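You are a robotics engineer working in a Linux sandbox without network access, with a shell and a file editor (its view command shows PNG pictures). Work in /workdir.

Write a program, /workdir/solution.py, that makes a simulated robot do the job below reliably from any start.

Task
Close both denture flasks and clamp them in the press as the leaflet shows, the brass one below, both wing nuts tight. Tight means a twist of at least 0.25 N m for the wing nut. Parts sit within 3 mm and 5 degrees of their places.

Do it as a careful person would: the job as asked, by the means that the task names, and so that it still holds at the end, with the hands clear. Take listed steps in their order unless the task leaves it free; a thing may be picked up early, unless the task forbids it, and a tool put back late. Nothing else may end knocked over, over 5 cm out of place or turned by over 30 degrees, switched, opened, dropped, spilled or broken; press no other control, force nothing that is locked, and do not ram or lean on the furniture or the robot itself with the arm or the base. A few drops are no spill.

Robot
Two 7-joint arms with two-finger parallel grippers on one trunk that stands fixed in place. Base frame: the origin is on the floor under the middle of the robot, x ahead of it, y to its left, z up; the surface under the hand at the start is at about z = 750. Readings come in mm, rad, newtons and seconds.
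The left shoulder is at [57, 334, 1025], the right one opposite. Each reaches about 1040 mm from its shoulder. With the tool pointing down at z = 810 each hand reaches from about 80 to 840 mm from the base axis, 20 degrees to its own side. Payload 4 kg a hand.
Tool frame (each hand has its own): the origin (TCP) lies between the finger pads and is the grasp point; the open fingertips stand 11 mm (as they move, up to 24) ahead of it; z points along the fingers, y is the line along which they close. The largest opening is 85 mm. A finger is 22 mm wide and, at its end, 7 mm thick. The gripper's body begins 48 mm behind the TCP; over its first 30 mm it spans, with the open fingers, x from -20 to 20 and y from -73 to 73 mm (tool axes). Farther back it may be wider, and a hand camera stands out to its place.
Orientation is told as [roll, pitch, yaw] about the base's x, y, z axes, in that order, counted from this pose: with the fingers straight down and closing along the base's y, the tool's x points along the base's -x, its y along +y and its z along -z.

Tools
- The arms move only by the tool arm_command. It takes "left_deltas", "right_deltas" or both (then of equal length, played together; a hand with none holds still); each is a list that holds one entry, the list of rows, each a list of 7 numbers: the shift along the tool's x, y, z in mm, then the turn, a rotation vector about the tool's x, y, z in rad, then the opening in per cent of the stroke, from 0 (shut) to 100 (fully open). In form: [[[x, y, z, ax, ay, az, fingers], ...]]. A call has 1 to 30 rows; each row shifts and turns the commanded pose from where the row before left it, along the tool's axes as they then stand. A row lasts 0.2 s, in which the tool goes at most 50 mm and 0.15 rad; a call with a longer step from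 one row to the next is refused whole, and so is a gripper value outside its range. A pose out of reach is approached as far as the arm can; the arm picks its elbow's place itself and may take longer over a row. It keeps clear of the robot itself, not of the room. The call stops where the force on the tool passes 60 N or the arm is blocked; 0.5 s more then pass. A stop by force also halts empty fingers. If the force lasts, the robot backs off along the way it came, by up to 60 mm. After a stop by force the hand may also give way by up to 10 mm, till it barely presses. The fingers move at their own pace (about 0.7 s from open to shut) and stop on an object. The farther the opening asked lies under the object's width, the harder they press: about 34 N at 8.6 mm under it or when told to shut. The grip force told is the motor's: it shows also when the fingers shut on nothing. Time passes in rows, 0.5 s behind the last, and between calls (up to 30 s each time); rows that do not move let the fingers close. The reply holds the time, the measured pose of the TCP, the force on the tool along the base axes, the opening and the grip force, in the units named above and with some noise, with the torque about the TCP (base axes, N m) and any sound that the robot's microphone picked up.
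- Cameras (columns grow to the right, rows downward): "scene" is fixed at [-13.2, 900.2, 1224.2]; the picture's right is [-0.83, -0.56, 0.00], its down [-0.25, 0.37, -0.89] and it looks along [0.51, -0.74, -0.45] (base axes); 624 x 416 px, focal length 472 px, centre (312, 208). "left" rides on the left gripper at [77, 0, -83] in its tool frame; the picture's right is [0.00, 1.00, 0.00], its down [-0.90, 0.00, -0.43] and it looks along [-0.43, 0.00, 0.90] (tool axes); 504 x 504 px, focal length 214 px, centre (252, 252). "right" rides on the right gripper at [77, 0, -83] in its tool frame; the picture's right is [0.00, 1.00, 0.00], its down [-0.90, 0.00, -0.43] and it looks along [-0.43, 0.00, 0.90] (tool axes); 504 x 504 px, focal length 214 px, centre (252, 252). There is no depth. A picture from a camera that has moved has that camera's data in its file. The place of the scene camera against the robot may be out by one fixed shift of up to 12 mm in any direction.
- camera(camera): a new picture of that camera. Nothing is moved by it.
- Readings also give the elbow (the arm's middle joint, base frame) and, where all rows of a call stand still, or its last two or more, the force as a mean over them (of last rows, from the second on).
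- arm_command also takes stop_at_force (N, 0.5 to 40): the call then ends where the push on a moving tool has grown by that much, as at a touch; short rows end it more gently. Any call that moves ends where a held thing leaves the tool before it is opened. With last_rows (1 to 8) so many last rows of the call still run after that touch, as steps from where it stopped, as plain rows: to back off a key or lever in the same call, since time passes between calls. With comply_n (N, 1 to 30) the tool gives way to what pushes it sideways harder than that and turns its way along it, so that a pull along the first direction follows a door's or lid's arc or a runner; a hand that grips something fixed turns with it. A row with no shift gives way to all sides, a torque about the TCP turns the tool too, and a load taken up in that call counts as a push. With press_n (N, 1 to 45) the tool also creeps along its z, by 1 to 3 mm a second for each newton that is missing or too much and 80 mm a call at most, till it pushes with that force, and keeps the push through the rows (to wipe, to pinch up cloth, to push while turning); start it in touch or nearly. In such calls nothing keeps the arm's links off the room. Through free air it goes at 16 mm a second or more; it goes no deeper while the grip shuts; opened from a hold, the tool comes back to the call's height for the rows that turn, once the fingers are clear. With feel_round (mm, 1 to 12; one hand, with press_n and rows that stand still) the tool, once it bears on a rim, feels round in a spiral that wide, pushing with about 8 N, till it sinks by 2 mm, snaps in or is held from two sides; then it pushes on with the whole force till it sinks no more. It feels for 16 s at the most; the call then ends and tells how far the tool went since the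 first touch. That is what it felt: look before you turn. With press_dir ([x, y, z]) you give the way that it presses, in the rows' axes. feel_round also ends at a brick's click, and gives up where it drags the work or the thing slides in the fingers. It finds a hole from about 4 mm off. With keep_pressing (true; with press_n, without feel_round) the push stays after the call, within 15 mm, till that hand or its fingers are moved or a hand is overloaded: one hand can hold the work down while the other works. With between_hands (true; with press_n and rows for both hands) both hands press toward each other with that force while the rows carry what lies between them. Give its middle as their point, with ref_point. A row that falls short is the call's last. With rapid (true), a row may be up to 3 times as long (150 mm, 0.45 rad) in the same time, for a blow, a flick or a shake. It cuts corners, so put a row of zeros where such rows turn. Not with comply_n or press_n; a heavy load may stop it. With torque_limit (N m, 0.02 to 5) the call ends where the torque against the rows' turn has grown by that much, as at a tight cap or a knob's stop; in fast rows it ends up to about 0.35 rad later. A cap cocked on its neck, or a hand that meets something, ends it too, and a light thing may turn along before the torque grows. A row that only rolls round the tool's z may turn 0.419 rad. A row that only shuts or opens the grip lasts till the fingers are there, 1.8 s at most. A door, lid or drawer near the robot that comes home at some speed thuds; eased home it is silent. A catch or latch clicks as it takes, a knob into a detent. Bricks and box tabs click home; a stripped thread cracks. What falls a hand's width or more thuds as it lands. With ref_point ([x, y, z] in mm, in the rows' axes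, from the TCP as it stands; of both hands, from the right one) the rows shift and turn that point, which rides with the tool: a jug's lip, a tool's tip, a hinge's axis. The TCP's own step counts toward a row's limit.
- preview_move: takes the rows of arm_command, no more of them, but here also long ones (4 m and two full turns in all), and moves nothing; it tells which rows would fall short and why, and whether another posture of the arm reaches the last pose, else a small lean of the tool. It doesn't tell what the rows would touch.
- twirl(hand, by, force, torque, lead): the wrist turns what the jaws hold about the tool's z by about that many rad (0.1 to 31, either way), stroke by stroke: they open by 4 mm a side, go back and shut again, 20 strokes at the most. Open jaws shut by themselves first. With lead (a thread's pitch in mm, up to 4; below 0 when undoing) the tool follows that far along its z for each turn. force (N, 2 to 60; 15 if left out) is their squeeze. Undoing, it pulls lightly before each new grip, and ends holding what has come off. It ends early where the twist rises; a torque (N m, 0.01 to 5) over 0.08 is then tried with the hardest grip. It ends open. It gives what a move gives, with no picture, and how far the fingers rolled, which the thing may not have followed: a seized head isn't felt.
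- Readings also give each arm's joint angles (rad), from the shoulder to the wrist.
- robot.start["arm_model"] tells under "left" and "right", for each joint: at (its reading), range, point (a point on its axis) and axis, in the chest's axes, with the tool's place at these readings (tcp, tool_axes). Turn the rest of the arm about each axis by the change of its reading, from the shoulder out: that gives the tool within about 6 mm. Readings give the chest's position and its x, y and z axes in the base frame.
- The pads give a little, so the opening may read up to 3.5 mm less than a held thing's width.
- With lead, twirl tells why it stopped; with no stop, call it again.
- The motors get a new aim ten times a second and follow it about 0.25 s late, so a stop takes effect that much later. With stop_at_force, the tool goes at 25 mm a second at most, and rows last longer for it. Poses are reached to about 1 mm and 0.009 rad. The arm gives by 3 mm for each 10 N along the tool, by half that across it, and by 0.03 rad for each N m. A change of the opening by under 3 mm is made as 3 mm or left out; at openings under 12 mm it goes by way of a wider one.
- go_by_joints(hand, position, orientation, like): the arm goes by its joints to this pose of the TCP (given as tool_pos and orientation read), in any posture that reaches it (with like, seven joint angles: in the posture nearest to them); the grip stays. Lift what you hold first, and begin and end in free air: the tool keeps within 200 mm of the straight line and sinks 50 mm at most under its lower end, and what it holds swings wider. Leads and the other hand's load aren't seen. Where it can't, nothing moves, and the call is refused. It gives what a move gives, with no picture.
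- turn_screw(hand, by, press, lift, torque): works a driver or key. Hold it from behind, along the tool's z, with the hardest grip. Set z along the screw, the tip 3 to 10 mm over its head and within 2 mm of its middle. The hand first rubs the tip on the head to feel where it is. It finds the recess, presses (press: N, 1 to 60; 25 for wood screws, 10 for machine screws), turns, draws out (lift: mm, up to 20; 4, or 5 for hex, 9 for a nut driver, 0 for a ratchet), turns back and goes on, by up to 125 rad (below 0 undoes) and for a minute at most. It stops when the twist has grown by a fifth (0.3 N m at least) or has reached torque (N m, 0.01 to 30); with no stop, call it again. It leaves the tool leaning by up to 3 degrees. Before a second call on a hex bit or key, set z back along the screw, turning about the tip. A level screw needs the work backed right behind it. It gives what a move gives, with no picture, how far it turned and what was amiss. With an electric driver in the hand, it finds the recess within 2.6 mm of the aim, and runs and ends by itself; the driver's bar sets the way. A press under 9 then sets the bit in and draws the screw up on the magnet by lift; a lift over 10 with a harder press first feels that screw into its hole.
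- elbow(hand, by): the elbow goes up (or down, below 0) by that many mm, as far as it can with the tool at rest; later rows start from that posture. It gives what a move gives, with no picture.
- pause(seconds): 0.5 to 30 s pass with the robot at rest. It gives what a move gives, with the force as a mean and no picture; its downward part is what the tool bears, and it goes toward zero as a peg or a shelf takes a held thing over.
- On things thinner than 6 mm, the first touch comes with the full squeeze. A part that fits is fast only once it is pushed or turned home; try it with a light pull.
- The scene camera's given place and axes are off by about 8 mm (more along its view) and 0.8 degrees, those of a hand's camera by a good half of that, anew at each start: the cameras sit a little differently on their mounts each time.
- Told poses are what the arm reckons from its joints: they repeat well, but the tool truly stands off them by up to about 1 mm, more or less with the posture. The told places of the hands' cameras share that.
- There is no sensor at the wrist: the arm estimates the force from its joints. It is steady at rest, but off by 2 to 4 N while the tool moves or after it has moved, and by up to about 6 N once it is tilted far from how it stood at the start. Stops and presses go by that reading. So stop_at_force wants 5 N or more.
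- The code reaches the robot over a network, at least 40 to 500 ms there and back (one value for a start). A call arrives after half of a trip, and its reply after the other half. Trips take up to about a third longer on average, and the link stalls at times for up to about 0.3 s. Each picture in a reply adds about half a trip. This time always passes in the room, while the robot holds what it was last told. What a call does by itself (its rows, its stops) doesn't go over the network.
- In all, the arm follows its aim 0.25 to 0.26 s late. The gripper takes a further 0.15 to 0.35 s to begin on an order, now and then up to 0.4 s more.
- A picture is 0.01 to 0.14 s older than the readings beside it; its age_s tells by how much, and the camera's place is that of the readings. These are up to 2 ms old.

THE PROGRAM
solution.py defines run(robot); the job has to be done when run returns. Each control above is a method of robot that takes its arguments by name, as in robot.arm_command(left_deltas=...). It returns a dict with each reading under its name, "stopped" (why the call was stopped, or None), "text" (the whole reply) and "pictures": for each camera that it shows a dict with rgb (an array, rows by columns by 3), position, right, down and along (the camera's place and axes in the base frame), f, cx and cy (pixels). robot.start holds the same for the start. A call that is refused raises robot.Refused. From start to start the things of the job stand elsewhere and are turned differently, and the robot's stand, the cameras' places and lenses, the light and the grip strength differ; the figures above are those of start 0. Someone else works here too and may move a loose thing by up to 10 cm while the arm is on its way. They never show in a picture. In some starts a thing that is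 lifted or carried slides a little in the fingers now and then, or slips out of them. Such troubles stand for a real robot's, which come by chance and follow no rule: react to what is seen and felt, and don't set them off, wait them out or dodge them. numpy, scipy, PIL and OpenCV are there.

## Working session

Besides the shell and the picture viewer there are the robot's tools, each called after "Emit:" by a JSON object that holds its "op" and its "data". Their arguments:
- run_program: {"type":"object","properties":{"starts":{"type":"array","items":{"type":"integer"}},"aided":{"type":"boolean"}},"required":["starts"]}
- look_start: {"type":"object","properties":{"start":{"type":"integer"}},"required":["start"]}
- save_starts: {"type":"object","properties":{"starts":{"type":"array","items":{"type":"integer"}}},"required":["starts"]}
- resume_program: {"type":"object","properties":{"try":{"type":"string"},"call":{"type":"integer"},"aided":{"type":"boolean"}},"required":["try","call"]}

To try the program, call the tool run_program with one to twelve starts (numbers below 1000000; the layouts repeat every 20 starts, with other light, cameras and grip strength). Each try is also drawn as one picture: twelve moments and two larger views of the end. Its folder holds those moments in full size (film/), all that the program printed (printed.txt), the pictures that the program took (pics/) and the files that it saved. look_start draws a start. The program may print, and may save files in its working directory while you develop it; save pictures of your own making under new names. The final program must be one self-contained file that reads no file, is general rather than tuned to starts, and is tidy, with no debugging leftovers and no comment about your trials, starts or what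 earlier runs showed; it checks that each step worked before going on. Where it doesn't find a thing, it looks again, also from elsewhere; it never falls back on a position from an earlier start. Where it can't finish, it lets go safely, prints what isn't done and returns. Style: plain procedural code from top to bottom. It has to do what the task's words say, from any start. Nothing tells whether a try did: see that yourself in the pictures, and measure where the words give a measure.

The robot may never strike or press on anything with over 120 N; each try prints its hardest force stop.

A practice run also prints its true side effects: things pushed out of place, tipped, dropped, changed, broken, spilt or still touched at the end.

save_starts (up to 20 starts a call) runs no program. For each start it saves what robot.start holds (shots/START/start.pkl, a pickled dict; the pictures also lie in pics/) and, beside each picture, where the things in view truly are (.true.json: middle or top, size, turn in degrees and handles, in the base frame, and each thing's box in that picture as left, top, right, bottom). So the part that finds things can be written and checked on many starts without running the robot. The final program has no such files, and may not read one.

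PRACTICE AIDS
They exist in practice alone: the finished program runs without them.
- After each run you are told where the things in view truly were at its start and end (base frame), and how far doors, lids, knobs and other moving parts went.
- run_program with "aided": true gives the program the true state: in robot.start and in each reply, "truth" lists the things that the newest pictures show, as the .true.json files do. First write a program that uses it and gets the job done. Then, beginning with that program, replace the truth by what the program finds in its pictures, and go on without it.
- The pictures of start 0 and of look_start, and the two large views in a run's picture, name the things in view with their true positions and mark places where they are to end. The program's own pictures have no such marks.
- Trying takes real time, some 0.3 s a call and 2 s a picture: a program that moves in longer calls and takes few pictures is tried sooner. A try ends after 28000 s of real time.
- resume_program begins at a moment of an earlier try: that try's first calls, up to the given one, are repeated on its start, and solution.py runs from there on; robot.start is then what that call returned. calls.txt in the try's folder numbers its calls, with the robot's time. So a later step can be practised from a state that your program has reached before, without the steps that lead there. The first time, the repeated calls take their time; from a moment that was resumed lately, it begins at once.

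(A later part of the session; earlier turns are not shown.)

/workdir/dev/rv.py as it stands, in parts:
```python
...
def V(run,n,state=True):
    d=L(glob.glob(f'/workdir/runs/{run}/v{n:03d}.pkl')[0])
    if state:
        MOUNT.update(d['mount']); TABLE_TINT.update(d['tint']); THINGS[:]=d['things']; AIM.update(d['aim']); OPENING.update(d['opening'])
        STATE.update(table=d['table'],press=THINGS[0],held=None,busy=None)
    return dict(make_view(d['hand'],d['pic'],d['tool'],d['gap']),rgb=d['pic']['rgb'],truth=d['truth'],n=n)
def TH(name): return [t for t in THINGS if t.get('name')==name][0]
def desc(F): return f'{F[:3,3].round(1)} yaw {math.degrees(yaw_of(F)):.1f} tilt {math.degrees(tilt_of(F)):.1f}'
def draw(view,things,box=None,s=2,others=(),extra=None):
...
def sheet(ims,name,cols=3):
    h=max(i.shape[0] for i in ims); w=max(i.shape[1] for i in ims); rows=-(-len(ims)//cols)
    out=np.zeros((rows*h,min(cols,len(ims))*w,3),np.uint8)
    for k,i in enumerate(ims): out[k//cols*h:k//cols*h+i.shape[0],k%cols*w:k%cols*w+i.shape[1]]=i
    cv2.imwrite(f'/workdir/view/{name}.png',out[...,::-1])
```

Emit:
{"op": "run_program", "data": {"starts": [53,55,70,73,75,61], "aided": true}}

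```text
start 53: the program ran to its end; ended at 1051 s after 441 calls; force stops 0; side effects: none; picture: runs/044_start53/film.png
truly, at the start (base frame, mm): flask press middle [591.0, 84.0, 843.0], turned -87.0 degrees; brass flask bottom middle [463.0, 481.0, 778.0], turned 83.0 degrees; brass flask ring middle [657.0, 557.0, 772.0], turned -74.0 degrees; brass flask lid middle [589.0, 274.0, 766.0], turned -2.0 degrees; alloy flask bottom middle [444.0, -123.0, 778.0], turned -91.0 degrees; alloy flask ring middle [598.0, -116.0, 775.0], turned -71.0 degrees; alloy flask lid middle [552.0, -352.0, 764.0], turned 148.0 degrees; pressure bar middle [371.0, -288.0, 764.0], turned -79.0 degrees; press spring middle [709.0, 357.0, 769.0], turned 142.0 degrees; press spring middle [447.0, 127.0, 761.0], turned -119.0 degrees; wing nut middle [366.0, 359.0, 763.0], turned 65.0 degrees; wing nut middle [464.0, 79.0, 763.0], turned -170.0 degrees; left flask board middle [555.0, 390.0, 760.0], turned -90.0 degrees; right flask board middle [527.0, -194.0, 758.0], turned -91.0 degrees; flask press leaflet middle [864.0, 112.0, 883.0], turned -96.0 degrees
truly, at the end (base frame, mm): flask press middle [591.0, 84.0, 843.0], turned -87.0 degrees; brass flask bottom middle [592.0, 84.0, 786.0], turned -87.0 degrees; brass flask ring middle [592.0, 84.0, 807.0], turned 93.0 degrees; brass flask lid middle [593.0, 84.0, 826.0], turned 93.0 degrees; alloy flask bottom middle [592.0, 84.0, 848.0], turned -87.0 degrees; alloy flask ring middle [592.0, 84.0, 869.0], turned 93.0 degrees; alloy flask lid middle [591.0, 84.0, 888.0], turned -87.0 degrees; pressure bar middle [592.0, 84.0, 896.0], turned -87.0 degrees; press spring middle [596.0, 18.0, 913.0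], turned 131.0 degrees; press spring middle [588.0, 150.0, 913.0], turned -129.0 degrees; wing nut middle [595.0, 18.0, 937.0], turned 125.0 degrees; wing nut middle [588.0, 150.0, 937.0], turned 22.0 degrees; left flask board middle [555.0, 390.0, 760.0], turned -90.0 degrees; right flask board middle [527.0, -194.0, 758.0], turned -91.0 degrees
Both flasks are clamped in the press and both nuts are tight.

start 55: the program ran to its end; ended at 1349 s after 555 calls; force stops 0; side effects: none; picture: runs/044_start55/film.png
truly, at the start (base frame, mm): flask press middle [585.0, 22.0, 843.0], turned -100.0 degrees; brass flask bottom middle [419.0, 284.0, 778.0], turned -88.0 degrees; brass flask ring middle [638.0, 337.0, 775.0], turned -95.0 degrees; brass flask lid middle [603.0, 205.0, 766.0], turned 80.0 degrees; alloy flask bottom middle [352.0, -108.0, 777.0], turned -34.0 degrees; alloy flask ring middle [576.0, -193.0, 775.0], turned -91.0 degrees; alloy flask lid middle [595.0, -413.0, 765.0], turned 149.0 degrees; pressure bar middle [434.0, -358.0, 771.0], turned 134.0 degrees; press spring middle [393.0, 0.0, 761.0], turned -130.0 degrees; press spring middle [403.0, 451.0, 760.0], turned 5.0 degrees; wing nut middle [375.0, 91.0, 763.0], turned 65.0 degrees; wing nut middle [323.0, 249.0, 763.0], turned -90.0 degrees; left flask board middle [505.0, 290.0, 760.0], turned -90.0 degrees; right flask board middle [491.0, -262.0, 758.0], turned -91.0 degrees; flask press leaflet middle [817.0, 26.0, 883.0], turned -87.0 degrees
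truly, at the end (base frame, mm): flask press middle [585.0, 22.0, 843.0], turned -100.0 degrees; brass flask bottom middle [585.0, 22.0, 786.0], turned -100.0 degrees; brass flask ring middle [586.0, 21.0, 807.0], turned -100.0 degrees; brass flask lid middle [585.0, 21.0, 826.0], turned 80.0 degrees; alloy flask bottom middle [585.0, 21.0, 848.0], turned -100.0 degrees; alloy flask ring middle [586.0, 21.0, 869.0], turned -100.0 degrees; alloy flask lid middle [586.0, 21.0, 888.0], turned -100.0 degrees; pressure bar middle [585.0, 21.0, 896.0], turned -100.0 degrees; press spring middle [597.0, 86.0, 913.0], turned -146.0 degrees; press spring middle [573.0, -43.0, 912.0], turned -22.0 degrees; wing nut middle [574.0, -43.0, 936.0], turned -52.0 degrees; wing nut middle [596.0, 87.0, 937.0], turned 80.0 degrees; right flask board middle [491.0, -262.0, 758.0], turned -91.0 degrees; left flask board middle [505.0, 290.0, 760.0], turned -90.0 degrees
first nut: it has slipped out of the fingers
first nut: it has slipped out of the fingers
first nut: it has slipped out of the fingers
first nut: it has slipped out of the fingers
Both flasks are clamped in the press and both nuts are tight.

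start 70: the program ran to its end; ended at 993 s after 442 calls; force stops 0; side effects: none; picture: runs/044_start70/film.png
truly, at the start (base frame, mm): flask press middle [482.0, 50.0, 843.0], turned -92.0 degrees; brass flask bottom middle [284.0, 428.0, 778.0], turned -103.0 degrees; brass flask ring middle [514.0, 450.0, 773.0], turned -13.0 degrees; brass flask lid middle [476.0, 252.0, 766.0], turned 158.0 degrees; alloy flask bottom middle [299.0, -98.0, 778.0], turned 82.0 degrees; alloy flask ring middle [492.0, -156.0, 775.0], turned -94.0 degrees; alloy flask lid middle [545.0, -365.0, 766.0], turned 14.0 degrees; pressure bar middle [350.0, -372.0, 762.0], turned -143.0 degrees; press spring middle [344.0, 231.0, 769.0], turned -141.0 degrees; press spring middle [320.0, 141.0, 761.0], turned -102.0 degrees; wing nut middle [297.0, 203.0, 771.0], turned 81.0 degrees; wing nut middle [346.0, 7.0, 763.0], turned 21.0 degrees; right flask board middle [404.0, -220.0, 758.0], turned -94.0 degrees; flask press leaflet middle [697.0, 73.0, 883.0], turned -92.0 degrees; left flask board middle [373.0, 317.0, 760.0], turned -90.0 degrees
truly, at the end (base frame, mm): flask press middle [482.0, 50.0, 843.0], turned -92.0 degrees; brass flask bottom middle [483.0, 50.0, 786.0], turned -92.0 degrees; brass flask ring middle [483.0, 50.0, 807.0], turned -92.0 degrees; brass flask lid middle [484.0, 50.0, 826.0], turned -92.0 degrees; alloy flask bottom middle [484.0, 50.0, 848.0], turned -92.0 degrees; alloy flask ring middle [483.0, 50.0, 869.0], turned -92.0 degrees; alloy flask lid middle [482.0, 50.0, 888.0], turned 88.0 degrees; pressure bar middle [483.0, 50.0, 896.0], turned -92.0 degrees; press spring middle [485.0, 116.0, 913.0], turned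 -151.0 degrees; press spring middle [480.0, -16.0, 912.0], turned -108.0 degrees; wing nut middle [484.0, 116.0, 937.0], turned 135.0 degrees; wing nut middle [480.0, -16.0, 936.0], turned 65.0 degrees; right flask board middle [404.0, -220.0, 758.0], turned -94.0 degrees; left flask board middle [373.0, 317.0, 760.0], turned -90.0 degrees
Both flasks are clamped in the press and both nuts are tight.

start 73: the program ran to its end; ended at 478 s after 162 calls; force stops 0; side effects: none; picture: runs/044_start73/film.png
truly, at the start (base frame, mm): flask press middle [591.0, 84.0, 843.0], turned -87.0 degrees; brass flask bottom middle [463.0, 481.0, 778.0], turned 83.0 degrees; brass flask ring middle [657.0, 557.0, 772.0], turned -74.0 degrees; brass flask lid middle [589.0, 274.0, 766.0], turned -2.0 degrees; alloy flask bottom middle [444.0, -123.0, 778.0], turned -91.0 degrees; alloy flask ring middle [598.0, -116.0, 775.0], turned -71.0 degrees; alloy flask lid middle [552.0, -352.0, 764.0], turned 148.0 degrees; pressure bar middle [371.0, -288.0, 764.0], turned -79.0 degrees; press spring middle [709.0, 357.0, 769.0], turned 141.0 degrees; press spring middle [447.0, 127.0, 761.0], turned -119.0 degrees; wing nut middle [366.0, 359.0, 763.0], turned 65.0 degrees; wing nut middle [465.0, 79.0, 763.0], turned -170.0 degrees; right flask board middle [527.0, -195.0, 758.0], turned -91.0 degrees; left flask board middle [555.0, 390.0, 760.0], turned -90.0 degrees
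truly, at the end (base frame, mm): flask press middle [591.0, 84.0, 843.0], turned -87.0 degrees; brass flask bottom middle [592.0, 84.0, 786.0], turned -87.0 degrees; brass flask ring middle [592.0, 84.0, 807.0], turned 93.0 degrees; brass flask lid middle [592.0, 83.0, 826.0], turned 93.0 degrees; alloy flask bottom middle [592.0, 84.0, 848.0], turned -87.0 degrees; alloy flask ring middle [592.0, 83.0, 869.0], turned 93.0 degrees; alloy flask lid middle [516.0, -421.0, 758.0], turned 148.0 degrees; pressure bar middle [371.0, -288.0, 764.0], turned -79.0 degrees; press spring middle [709.0, 357.0, 769.0], turned 141.0 degrees; press spring middle [447.0, 127.0, 761.0], turned -119.0 degrees; wing nut middle [366.0, 359.0, 763.0], turned 65.0 degrees; wing nut middle [465.0, 79.0, 763.0], turned -170.0 degrees; right flask board middle [527.0, -195.0, 758.0], turned -91.0 degrees; left flask board middle [555.0, 390.0, 760.0], turned -90.0 degrees
alloy lid: there is no clear way
alloy lid: there is no clear way
alloy lid: there is no clear way
alloy lid: there is no clear way
alloy lid: there is no clear way
alloy lid: there is no clear way
alloy lid: there is no clear way
alloy lid: there is no clear way
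alloy lid: there is no clear way
alloy lid: there is no clear way
Stopped: the alloy lid could not be put in place. Not done: alloy lid, bar, first spring, second spring, first nut, second nut, tightening

start 75: the program ran to its end; ended at 1286 s after 558 calls; force stops 0; side effects: none; picture: runs/044_start75/film.png
truly, at the start (base frame, mm): flask press middle [585.0, 22.0, 843.0], turned -100.0 degrees; brass flask bottom middle [419.0, 284.0, 778.0], turned -88.0 degrees; brass flask ring middle [638.0, 337.0, 775.0], turned -95.0 degrees; brass flask lid middle [603.0, 205.0, 766.0], turned 80.0 degrees; alloy flask bottom middle [352.0, -108.0, 777.0], turned -34.0 degrees; alloy flask ring middle [576.0, -193.0, 775.0], turned -91.0 degrees; alloy flask lid middle [595.0, -413.0, 765.0], turned 149.0 degrees; pressure bar middle [434.0, -358.0, 771.0], turned 134.0 degrees; press spring middle [393.0, 0.0, 761.0], turned -130.0 degrees; press spring middle [403.0, 451.0, 760.0], turned 5.0 degrees; wing nut middle [375.0, 91.0, 763.0], turned 65.0 degrees; wing nut middle [323.0, 249.0, 763.0], turned -90.0 degrees; left flask board middle [505.0, 290.0, 760.0], turned -90.0 degrees; right flask board middle [491.0, -262.0, 758.0], turned -91.0 degrees
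truly, at the end (base frame, mm): flask press middle [585.0, 22.0, 843.0], turned -100.0 degrees; brass flask bottom middle [585.0, 22.0, 786.0], turned -100.0 degrees; brass flask ring middle [585.0, 22.0, 807.0], turned 80.0 degrees; brass flask lid middle [585.0, 22.0, 826.0], turned 80.0 degrees; alloy flask bottom middle [586.0, 21.0, 848.0], turned -100.0 degrees; alloy flask ring middle [586.0, 21.0, 869.0], turned -100.0 degrees; alloy flask lid middle [585.0, 21.0, 888.0], turned -100.0 degrees; pressure bar middle [585.0, 21.0, 896.0], turned -100.0 degrees; press spring middle [596.0, 86.0, 913.0], turned -129.0 degrees; press spring middle [573.0, -44.0, 912.0], turned -26.0 degrees; wing nut middle [596.0, 87.0, 937.0], turned -104.0 degrees; wing nut middle [573.0, -43.0, 936.0], turned -41.0 degrees; right flask board middle [491.0, -262.0, 758.0], turned -91.0 degrees; left flask board middle [505.0, 290.0, 760.0], turned -90.0 degrees
brass bottom: it has slipped out of the fingers
brass ring: it has slipped out of the fingers
first spring: the grip missed
second nut: it has slipped out of the fingers
second nut: the grip missed
Both flasks are clamped in the press and both nuts are tight.

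start 61: the program ran to its end; ended at 1514 s after 621 calls; force stops 0; side effects: none; picture: runs/044_start61/film.png
truly, at the start (base frame, mm): flask press middle [516.0, 95.0, 843.0], turned -85.0 degrees; brass flask bottom middle [314.0, 481.0, 778.0], turned 165.0 degrees; brass flask ring middle [522.0, 508.0, 775.0], turned 38.0 degrees; brass flask lid middle [528.0, 271.0, 766.0], turned 90.0 degrees; alloy flask bottom middle [307.0, -132.0, 778.0], turned -170.0 degrees; alloy flask ring middle [521.0, -155.0, 775.0], turned -156.0 degrees; alloy flask lid middle [502.0, -336.0, 766.0], turned -66.0 degrees; pressure bar middle [329.0, -341.0, 766.0], turned -108.0 degrees; press spring middle [408.0, 229.0, 760.0], turned 175.0 degrees; press spring middle [348.0, 58.0, 761.0], turned -125.0 degrees; wing nut middle [362.0, 352.0, 771.0], turned -170.0 degrees; wing nut middle [327.0, 213.0, 763.0], turned -59.0 degrees; flask press leaflet middle [757.0, 139.0, 883.0], turned -88.0 degrees; left flask board middle [455.0, 390.0, 760.0], turned -90.0 degrees; right flask board middle [458.0, -196.0, 758.0], turned -87.0 degrees
truly, at the end (base frame, mm): flask press middle [515.0, 95.0, 843.0], turned -85.0 degrees; brass flask bottom middle [516.0, 95.0, 786.0], turned -85.0 degrees; brass flask ring middle [516.0, 95.0, 807.0], turned 95.0 degrees; brass flask lid middle [516.0, 95.0, 826.0], turned 95.0 degrees; alloy flask bottom middle [516.0, 95.0, 848.0], turned -86.0 degrees; alloy flask ring middle [515.0, 95.0, 869.0], turned -86.0 degrees; alloy flask lid middle [516.0, 95.0, 888.0], turned 94.0 degrees; pressure bar middle [515.0, 96.0, 896.0], turned 95.0 degrees; press spring middle [521.0, 29.0, 913.0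], turned 179.0 degrees; press spring middle [510.0, 161.0, 913.0], turned 152.0 degrees; wing nut middle [521.0, 30.0, 937.0], turned -163.0 degrees; wing nut middle [510.0, 161.0, 937.0], turned -51.0 degrees; left flask board middle [455.0, 390.0, 760.0], turned -90.0 degrees; right flask board middle [458.0, -196.0, 758.0], turned -87.0 degrees
brass bottom: it has slipped out of the fingers
brass ring: it has slipped out of the fingers
alloy bottom: it has slipped out of the fingers
alloy ring: it has slipped out of the fingers
bar: it has slipped out of the fingers
bar: it does not lie right
bar: it is stuck
first nut: it has slipped out of the fingers
Both flasks are clamped in the press and both nuts are tight.
```

```bash
cd /workdir; grep -n -A14 "== alloy lid" runs/044_start73/log.txt | cut -c1-220 | head -30; echo; grep -n -B3 -A8 "TROUBLE" runs/044_start55/log.txt | cut -c1-200 | head -70
```

```text
61:[433] inspect == alloy lid v50 ok s0.68 m0.81 err[-0.8 -1.7  0.4] y0 t6/6 cpu5
62-[433] choose right cost-0.2 w18 pick[ 580.4 -308.7  786.6   -5.3    0.1   -0. ] put[535.9  80.  904.9  -3.1   0.    0. ] 
63-[442] settle v51 s0.82 err[-1.  -1.6  0.2] y0 t7/6 
64-[455] see_held v52 s0.64/0.64 gap18.0 fz-3.8 slid[0.  0.1 0.3] rot[0.1 1.3 0.6] err[-0.5 -0.9 -0.5] y-0 t5/6 z125.5 
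65-[455] TROUBLE there is no clear way v52 ['attempt', 'move_part', 'set_in_press', 'hover_over', 'travel', 'go_clear']
66-[455] TROUBLE there is no clear way v52 ['let_go', 'put_down', 'set_aside', 'hover_over', 'travel', 'go_clear']
67-[455] TROUBLE there is no clear way v52 ['let_go', 'put_down', 'set_aside', 'hover_over', 'travel', 'go_clear']
68-[455] TROUBLE there is no clear way v52 ['let_go', 'put_down', 'set_aside', 'hover_over', 'travel', 'go_clear']
69-[471] let_go done 
70-[471] TROUBLE there is no clear way v52 ['inspect', 'look_around', 'look_from', 'travel', 'go_clear']
71-[471] let_go done 
72-[471] TROUBLE there is no clear way v52 ['look_again', 'survey', 'look_from', 'make_room_for', 'rest', 'go_clear']
73-[471] let_go done 
74-[471] TROUBLE there is no clear way v52 ['look_again', 'survey', 'look_from', 'make_room_for', 'rest', 'go_clear']
75-[471] let_go done 

109-[625] settle v88 s0.60 err[ 0.4 -0.1 -0. ] y0 t0/0 
110-[632] see_held v89 s0.61/0.60 gap20.6 fz-0.6 slid[ 0.2  0.1 -0.3] rot[-0.   0.2 -0.1] err[ 0.6  0.5 -0.1] y0 t0/0 z25.9 
111-[634]    stop {} stopped in row 6 (left hand): the held thing left the tool; the commanded pose is now the measured one
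112:[634] TROUBLE it has slipped out of the fingers v89 ['hover_over', 'travel', 'go_clear', 'move', 'command', 'lose']
113-[638] let_go done 
114-[658] inspect == first nut v93 ok s0.55 m0.56 err[0.9 0.4 0.5] y0 t92/90 cpu10
115-[658] choose none 
116-[658] choose right cost-7.0 w48 pick[450.9  63.5 774.3  -3.5  -0.1  -0.3] put[431.5  88.2 774.7  -1.7   0.4  -0.1] cpu4
117-[675] settle v94 s0.56 err[0.7 0.5 0.5] y0 t93/90 
118-[682]    stop {} stopped in row 3 (right hand): the held thing left the tool; the commanded pose is now the measured one
119:[682] TROUBLE it has slipped out of the fingers v94 ['attempt', 'move_part', 'pick_up', 'move', 'command', 'lose']
120-[685] let_go done 
121-[726] take_stock first nut err[0.7 0.1 0.5] y0 t93/90; second nut err[0.4 0.  0. ] y-0 t2/0 cpu12
122-[726] look_again err[ 0.5 -0.  -0. ] y-0 t0/0 cpu16
123-[752] inspect == first nut v103 ok s0.57 m0.57 err[ 1.  -0.2  0.5] y0 t91/90 
124-[752] choose none 
125-[752] choose right cost-7.0 w48 pick[450.9  58.2 774.2  -0.4  -0.1  -0.3] put[423.1  75.2 774.7  -2.5  -0.2   0.3] 
126-[771] settle v104 s0.58 err[ 1.1 -0.3  0.5] y0 t90/90 
127-[778]    stop {} stopped in row 5 (right hand): the held thing left the tool; the commanded pose is now the measured one
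128:[778] TROUBLE it has slipped out of the fingers v104 ['attempt', 'move_part', 'pick_up', 'move', 'command', 'lose']
129-[782] let_go done 
130-[798] inspect == first nut v106 ok s0.56 m0.56 err[ 0.4 -0.1  0.5] y0 t93/90 
131-[798] choose none 
132-[798] choose left cost-5.5 w48 pick[451.5  57.8 774.9   2.6  -0.2  -0.4] put[425.4  76.8 775.    0.6  -0.3   0.5] cpu4
133-[811] settle v107 s0.57 err[ 0.5 -0.   0.5] y0 t93/90 
134-[818] see_held v108 s0.56/0.54 gap48.3 fz-1.6 slid[ 0.8 -0.5  0. ] rot[-0.   0.1  0.9] err[ 0.9 -0.3  0.3] y-1 t93/90 z36.9 
135-[826]    stop {} stopped in row 10 (left hand): the held thing left the tool; the commanded pose is now the measured one
136:[826] TROUBLE it has slipped out of the fingers v108 ['hover_over', 'travel', 'go_clear', 'move', 'command', 'lose']
137-[830] let_go done 
138-[869] take_stock first nut err[ 0.6 -0.1  0. ] y0 t3/0; second nut err[ 0.8 -0.1 -0. ] y-0 t2/0 cpu7
139-[869] look_again err[ 0.7 -0.   0. ] y-0 t0/0 cpu12
140-[888] inspect == first nut v117 ok s0.60 m0.61 err[0.1 0.  0. ] y0 t0/0 cpu4
141-[888] choose left cost1.0 w21 pick[323.1 249.  782.2   1.6   0.    0. ] put[597.4  86.9 965.2   1.4  -0.   -0. ] 
142-[895] settle v118 s0.61 err[0.  0.2 0. ] y-0 t0/0 
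143-[901] see_held v119 s0.73/0.72 gap20.6 fz-1.0 slid[ 0.2 -0.4  0. ] rot[ 0.1 -0.  -0. ] err[ 0.1  0.3 -0.1] y-0 t0/0 z24.9 
144-[911] see_held v120 s0.47/0.48 gap20.6 fz-0.7 slid[0.8 0.8 0.2] rot[ 0.  -0.2 -0.1] err[ 0.9 -0.2  0.7] y0 t0/0 z196.7 
```

```bash
cd /workdir; sed -n '/== bar/,/== first spring/p' runs/044_start61/log.txt | cut -c1-200 | head -60; grep -B6 -A3 "grip missed" runs/044_start75/log.txt | cut -c1-200
```

```text
[606] inspect == bar v76 ok s0.60 m0.78 err[ 0.4  0.7 -0.9] y0 t8/7 
[606] choose right cost1.0 w40 pick[ 330.4 -342.9  785.6   -5.     0.1    0. ] put[516.   96.  916.6  -4.6   0.    0. ] 
[613] settle v77 s0.72 err[ 0.3  0.1 -0.5] y-0 t8/7 
[620] see_held v78 s0.70/0.71 gap40.5 fz-3.8 slid[-0.1 -0.3 -0.2] rot[ 1.3 -1.3  0. ] err[ 0.2  0.2 -0.3] y-0 t9/7 z34.8 
[624]    stop {} stopped in row 8 (right hand): the held thing left the tool; the commanded pose is now the measured one
[624] TROUBLE it has slipped out of the fingers v78 ['hover_over', 'travel', 'go_clear', 'move', 'command', 'lose']
[627] let_go done 
[644] inspect == bar v82 ok s0.75 m0.77 err[-0.2  0.7 -0. ] y0 t0/0 cpu5
[644] choose none 
[644] choose right cost2.1 w40 pick[ 387.8 -270.3  789.1   -1.6    0.     0. ] put[ 490.  -160.   789.1   -4.6    0.     0. ] 
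[653] settle v83 s0.76 err[-0.2  0.7 -0. ] y0 t0/0 
[661] see_held v84 s0.77/0.77 gap40.0 fz-3.6 slid[ 0.2  0.4 -0.6] rot[ 0.4 -0.4  0.2] err[0.2 0.2 0.7] y0 t1/0 z33.7 
[671] see_held v85 s0.73/0.73 gap40.0 fz-1.5 slid[-1.  -0.7 -0.5] rot[ 1.1 -0.9  0.2] err[0.2 0.5 0. ] y-0 t2/0 z36.0 
[676]    stop {'stop_at_force': 9} stopped in row 10 (right hand): the force on the tool changed by as much as was asked; the commanded pose now 
[684] MOVED pressure bar [[491.0, -159.0, 792.0], [388.0, -270.0, 789.0], [388.0, -271.0, 764.0], [329.0, -341.0, 791.0], [329.0, -341.0, 766.0]] -> [490.0, -160.0, 764.0] 95.0 0
[688] inspect == bar v87 ok s0.73 m0.69 err[0.4 0.2 0. ] y0 t0/0 
[688] choose right cost0.4 w40 pick[ 490.4 -159.8  782.1   -1.5   -0.    -0. ] put[516.   96.  914.1  -1.5   0.    0. ] 
[696] settle v88 s0.73 err[0.3 0.3 0. ] y0 t0/0 
[704] see_held v89 s0.79/0.80 gap40.0 fz-3.8 slid[0.4 0.3 0.7] rot[-0.5  0.1  0. ] err[-0.2  0.3 -0.5] y0 t1/0 z32.5 
[710] see_held v90 s0.64/0.64 gap40.0 fz-2.8 slid[-0.4  0.5  3.5] rot[-0.4 -0.6  0.2] err[-0.  -0.1 -0.9] y0 t1/0 z194.1 
[710] refit_press s0.85 err[-0.3  1.  -0. ] y0 t0/0 
[716] see_held v91 s0.64/0.64 gap40.0 fz-0.3 slid[-0.2  0.2  3.7] rot[ 0.1 -0.5  0. ] err[-0.2  0.2 -0.7] y-0 t1/0 z139.3 
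[716] sits_on True [ 0.1 -0.1 -0.6] y0.3 t0.7 
[716] sits_on True [ 0.1 -0.1 -0.6] y0.3 t0.7 
[721] settle v92 s0.68 err[0.2 2.6 0.3] y-0 t5/0 
[721] sits_on False [2.7 0.6 0.3] y0.4 t5.3 
[721] TROUBLE it does not lie right v92 ['_run_code', '<module>', 'run', 'install', 'attempt', 'move_part']
[721] let_go done 
[769] take_stock bar ?; first spring err[ 0.8  0.8 -0. ] t3/0; second spring err[0.5 0.3 0.2] t88/90; first nut err[ 1.2  0.5 -0. ] y1 t2/0; second nut err[ 0.9  0.9 -0. ] y-1 t7/0 cpu8
[769] look_again err[ 0.4  0.9 -0. ] y0 t0/0 cpu13
[790] see_in_press True m0.71 
[790] inspect == bar v101 ok s0.71 m0.71 err[ 0.8 -0.  -0.7] y-0 t6/0 
[790] sits_on False [-0.1 -0.6 -0.7] y0.5 t5.8 
[790] choose left cost1.0 w40 pick[517.9  96.  915.8   1.7  -0.    0.1] put[516.4  95.9 916.6   1.7   0.    0. ] 
[796] settle v102 s0.74 err[ 0.8  0.  -0.5] y-0 t5/0 
[804] see_held v103 s0.74/0.75 gap40.5 fz-4.3 slid[-0.3 -0.5 -0.2] rot[1.4 0.7 0. ] err[ 0.7 -0.  -0.1] y-0 t3/0 z164.9 
[807] see_held v104 s0.79/0.79 gap40.5 fz-3.1 slid[ 1.4 -0.9 -2. ] rot[5.1 0.2 0.1] err[0.9 0.1 0.5] y0 t5/4 z198.5 
[807] refit_press s0.79 err[ 0.4  0.9 -0. ] y0 t0/0 
[812]    stop {'stop_at_force': 9} stopped in row 17 (left hand): the force on the tool changed by as much as was asked; the commanded pose now l
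[812] see_held v105 s0.70/0.73 gap40.5 fz-1.0 slid[ 0.2 -1.9 -1.8] rot[8.2 0.6 0.1] err[1.6 0.2 0.4] y0 t3/1 z141.4 
[812] sits_on False [-0.3  0.2  1.4] y-0.0 t3.2 
[831] see_held v106 s0.70/0.71 gap40.5 fz3.9 slid[-0.3 -1.8 -3.8] rot[ 9.1  1.1 -0.1] err[ 1.2 -0.   2.5] y0 t6/1 z142.5 
[831] sits_on False [-0.1 -0.2  2.5] y-0.0 t6.2 
[835] see_held v107 s0.79/0.79 gap40.0 fz-3.9 slid[-0.1 -1.8 -2.9] rot[8.6 0.  0.1] err[ 1.3 -0.3  1.6] y0 t5/1 z192.6 
[837] see_held v108 s0.76/0.76 gap40.0 fz-4.5 slid[-0.3 -1.6 -2.6] rot[8.4 0.  0.1] err[ 0.7 -0.3  1.5] y0 t2/5 z193.5 
[837] refit_press s0.76 err[ 0.4  0.9 -0. ] y0 t0/0 
[843]    stop {'stop_at_force': 9} stopped in row 17 (left hand): the force on the tool changed by as much as was asked; the commanded pose now l
[843] see_held v109 s0.72/0.74 gap40.0 fz-1.7 slid[-0.2 -1.4 -3. ] rot[8.4 0.1 0.1] err[1.4 0.3 1. ] y1 t1/5 z143.0 
[843] sits_on False [ 0.6 -0.1  3. ] y0.3 t1.1 
[861] see_held v110 s0.72/0.73 gap40.8 fz3.7 slid[ 0.4 -1.8 -4.3] rot[ 9.9  0.3 -1.8] err[0.6 0.2 1.9] y0 t4/4 z142.9 
[861] sits_on False [0.7 0.1 2.9] y-0.2 t3.7 
[865]    stop {'stop_at_force': 10} stopped in row 12 (left hand): the force on the tool changed by as much as was asked; the commanded pose now l
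[865] TROUBLE it is stuck v110 ['<module>', 'run', 'install', 'attempt', 'move_part', 'set_in_press']
[867] is_fast True (946.5, -6.8, 946.5, -0.9) 
[871] let_go done 
[880] see_in_press True m0.80 
[880] inspect == bar v112 ok s0.76 m0.80 err[ 1.   0.2 -0.3] y-0 t3/0 
[880] sits_on False [ 0.6 -0.5 -0.3] y-0.6 t3.1 
[880] choose right cost1.0 w40 pick[517.1  95.2 916.3  -1.5   0.    0.1] put[516.4  95.9 916.6  -1.5   0.    0. ] 
[894] settle v113 s0.70 err[ 0.7  1.8 -0.4] y-0 t2/0 
[574] sits_on True [0.2 0.2 0.3] y-0.2 t0.1 
[577] settle v81 s0.74 err[ 0.9 -0.4  0.1] y-0 t0/0 
[577] sits_on True [0.2 0.2 0.1] y-0.2 t0.5 
[592] inspect == first spring v83 ok s0.77 m0.75 err[ 0.7 -0.1  0. ] t0/0 
[592] choose left cost0.8 w20 pick[393.7  -0.1 780.2   0.7   0.    0. ] put[597.2  86.8 932.2   0.9   0.   -0. ] 
[599] settle v84 s0.78 err[0.7 0.  0. ] t0/0 
[603] TROUBLE the grip missed v84 ['<module>', 'run', 'install', 'attempt', 'move_part', 'pick_up']
[606] let_go done 
[630] inspect == first spring v88 ok s0.78 m0.78 err[ 0.3 -0.3  0. ] t0/0 cpu5
[630] choose left cost0.8 w20 pick[356.3 -79.3 780.2   1.5   0.    0. ] put[597.2  86.8 932.2   1.4   0.   -0. ] 
--
[898] TROUBLE it has slipped out of the fingers v111 ['hover_over', 'travel', 'go_clear', 'move', 'command', 'lose']
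[902] let_go done 
[919] inspect == second nut v115 ok s0.63 m0.62 err[ 1.  -0.2  1.2] y-1 t87/90 cpu8
[919] choose none 
[919] choose right cost-7.0 w48 pick[394.4 207.1 783.6  -2.4   0.   -0. ] put[429.   74.3 774.5  -1.7   1.   -0.2] 
[935] settle v116 s0.61 err[ 0.9 -0.1  1. ] y-1 t88/90 
[941] TROUBLE the grip missed v116 ['<module>', 'run', 'install', 'attempt', 'move_part', 'pick_up']
[944] let_go done 
[986] take_stock second nut err[ 1.1 -0.1  0. ] y-0 t0/0 
[986] look_again err[ 1.2 -0.3  0. ] y-0 t0/0 cpu8
```

```bash
cd /workdir; cat > /tmp/a.py <<'E'
exec(open('/workdir/dev/rv.py').read())
ims=[]
for run,n in (('044_start55',94),('044_start55',104),('044_start55',107),('044_start55',108),('044_start75',116),('044_start61',92)):
    v=V(run,n); 
    t=TH('first nut' if '55' in run else 'second nut' if '75' in run else 'bar')
    print(n,desc(t['frame']),desc(v['tool']),[ (q['centre'],q['yaw'],q['tilt']) for q in v['truth'] if 'nut' in q['name']])
    ims.append(draw(v,[(t['kind'],t['frame'])],480,3 if t['kind']=='nut' else 1))
sheet(ims,'a')
E
python3 /tmp/a.py; awk '$1>672 && $1<686 || $1>768 && $1<782 {print $1,$3,$14,$15,$16,"F",$17,$18,$19}' runs/044_start55/joints.txt; grep -h "w48" runs/0[234]*/log.txt | wc -l; for f in runs/0[234]*/log.txt; do grep -A5 "w48" $f | grep -h "w48\|TROUBLE\|see_held" | cut -c1-110 | sed "s|^|${f:5:11} |"; done | head -70
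```

```text
94 [441.7  66.9 761. ] yaw 69.2 tilt 92.3 [438.3  68.5 818.2] yaw -19.9 tilt 163.8 [([453.0, 62.0, 760.0], 69.0, 90), ([323.0, 249.0, 763.0], -90.0, 0)]
104 [442.2  62.2 760.8] yaw 65.1 tilt 91.2 [438.3  62.9 816.2] yaw 155.3 tilt 162.2 [([453.0, 57.0, 760.0], 65.0, 90), ([323.0, 249.0, 763.0], -90.0, 0)]
107 [445.1  61.4 761.1] yaw 59.3 tilt 92.6 [433.7  67.  814.8] yaw -29.9 tilt 155.2 [([456.0, 55.0, 760.0], 59.0, 90), ([323.0, 249.0, 763.0], -90.0, 0)]
108 [445.2  61.5 761.1] yaw 59.2 tilt 92.7 [451.2  57.4 800.4] yaw -30.3 tilt 155.4 [([456.0, 55.0, 786.0], 59.0, 90), ([323.0, 249.0, 763.0], -90.0, 0)]
116 [384.1 198.3 768.5] yaw 131.4 tilt 86.9 [392.9 206.1 828.3] yaw 40.6 tilt 178.3 [([596.0, 87.0, 938.0], -140.0, 0), ([393.0, 207.0, 768.0], -48.0, 90)]
92 [515.7  96.1 889.3] yaw 95.7 tilt 0.7 [515.3  95.9 959.4] yaw 95.8 tilt 179.8 [([362.0, 352.0, 771.0], -170.0, 0), ([327.0, 213.0, 763.0], -59.0, 0)]
675.0 right 438.3 68.5 818.2 F -0.4 -0.1 0.2
678.8 right 450.1 64.2 774.9 F -0.2 1.2 0.1
680.5 right 450.0 64.2 775.3 F -0.5 0.7 2.7
681.6 right 449.7 64.0 784.8 F 0.1 0.4 -0.9
682.8 right 449.7 63.9 784.8 F -0.3 0.3 -1.1
684.8 right 437.4 66.8 828.4 F 0.2 0.6 -0.5
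771.0 right 438.3 62.9 816.2 F 0.6 0.7 -0.4
774.6 right 451.1 57.8 773.9 F -1.0 1.4 0.1
776.6 right 450.6 58.1 775.0 F -1.3 1.0 2.6
777.8 right 450.6 57.7 792.2 F 0.2 -0.3 -0.5
780.3 right 451.7 58.8 796.6 F 0.9 0.4 0.0
11
028_start20 [650] choose left cost0.0 w48 pick[294.7 576.7 772.8   4.9  -0.8  -0.2] put[340.  183.2 779.9   1.6  -1.    0.
028_start20 [666] TROUBLE the grip missed v7 ['_run_code', '<module>', 'run', 'install', 'move_part', 'pick_up']
029_start20 [641] choose left cost-2.0 w48 pick[297.7 562.7 773.    1.8  -0.1  -0. ] put[422.1 320.  782.7   3.1   0.    0
029_start20 [658] see_held v4 s0.62/0.59 gap49.3 fz0.8 slid[ 0.4 -0.4  0.5] rot[ 0.  -0.   0.5] err[1.1 0.7 0.4] y0 t123/1
029_start20 [664] see_held v5 s0.55/0.55 gap49.3 fz1.8 slid[ 1.  -0.7  0.7] rot[ 0.  -0.3  0.4] err[ 0.3  0.9 -0.2] y0 t85
030_start20 [687] choose left cost-7.0 w48 pick[412.6 316.9 782.5   3.1   0.   -0.3] put[433.2 323.5 785.1   3.3  -0.3   0
030_start20 [702] see_held v4 s0.56/0.51 gap48.3 fz0.6 slid[-0.1 -0.8  0.6] rot[ 0.  -0.2  0.7] err[0.8 0.5 0.7] y0 t89/90
030_start20 [707] see_held v5 s0.57/0.56 gap48.3 fz-1.0 slid[-0.8 -0.5  0.5] rot[ 0.1 -0.1  1.4] err[0.4 0.2 0.6] y1 t29/3
035_start38 [696] choose left cost-7.0 w48 pick[299.5 198.4 774.4   1.4   0.3  -0. ] put[376.4 145.4 774.1   0.9  -0.8   0
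035_start38 [715] see_held v93 s0.60/0.58 gap49.0 fz-1.0 slid[ 0.3 -0.6  0.9] rot[ 0.1 -0.1 -0.5] err[ 0.2 -1.1  0.3] y-1 
035_start38 [720] see_held v94 s0.61/0.62 gap49.0 fz1.7 slid[ 0.7 -0.3  0.9] rot[ 0.1 -0.1 -0.8] err[ 0.6 -1.   2. ] y-0 t
036_start25 [665] choose right cost-7.0 w48 pick[482.8 100.5 774.8  -4.6   0.1   0. ] put[425.  105.7 774.2  -1.9   0.9  -
036_start25 [687] TROUBLE the grip missed v89 ['<module>', 'run', 'install', 'attempt', 'move_part', 'pick_up']
037_start40 [752] choose left cost-5.5 w48 pick[296.5 561.1 774.7   1.8  -0.1  -0. ] put[424.4 319.9 783.    3.1  -0.    0
037_start40 [776] see_held v91 s0.58/0.58 gap49.1 fz-1.0 slid[1.5 0.  0.9] rot[0.1 0.1 0.3] err[0. 1. 0.] y1 t122/122 z41.
037_start40 [782] see_held v92 s0.56/0.55 gap49.1 fz-1.3 slid[ 1.1 -0.   0.7] rot[0.2 0.1 0.4] err[ 0.1  0.9 -0.6] y1 t86/
037_start40 [800] choose left cost-7.0 w48 pick[413.3 317.4 782.4   3.1  -0.   -0.3] put[433.2 323.6 785.1   3.3  -0.3   0
037_start40 [817] see_held v96 s0.52/0.47 gap48.3 fz-1.0 slid[ 0.  -0.6  0.4] rot[-0.1 -0.1  0.4] err[0.5 0.8 0.6] y1 t89/
037_start40 [828] see_held v97 s0.55/0.55 gap48.3 fz-0.6 slid[-0.7 -0.4  0.5] rot[-0.  -0.   1.1] err[0.1 1.8 0.7] y1 t29/
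044_start55 [658] choose right cost-7.0 w48 pick[450.9  63.5 774.3  -3.5  -0.1  -0.3] put[431.5  88.2 774.7  -1.7   0.4  -
044_start55 [682] TROUBLE it has slipped out of the fingers v94 ['attempt', 'move_part', 'pick_up', 'move', 'command', 'lo
044_start55 [752] choose right cost-7.0 w48 pick[450.9  58.2 774.2  -0.4  -0.1  -0.3] put[423.1  75.2 774.7  -2.5  -0.2   
044_start55 [778] TROUBLE it has slipped out of the fingers v104 ['attempt', 'move_part', 'pick_up', 'move', 'command', 'l
044_start55 [798] choose left cost-5.5 w48 pick[451.5  57.8 774.9   2.6  -0.2  -0.4] put[425.4  76.8 775.    0.6  -0.3   0
044_start55 [818] see_held v108 s0.56/0.54 gap48.3 fz-1.6 slid[ 0.8 -0.5  0. ] rot[-0.   0.1  0.9] err[ 0.9 -0.3  0.3] y-1
044_start55 [826] TROUBLE it has slipped out of the fingers v108 ['hover_over', 'travel', 'go_clear', 'move', 'command', '
044_start75 [919] choose right cost-7.0 w48 pick[394.4 207.1 783.6  -2.4   0.   -0. ] put[429.   74.3 774.5  -1.7   1.   -
044_start75 [941] TROUBLE the grip missed v116 ['<module>', 'run', 'install', 'attempt', 'move_part', 'pick_up']
```

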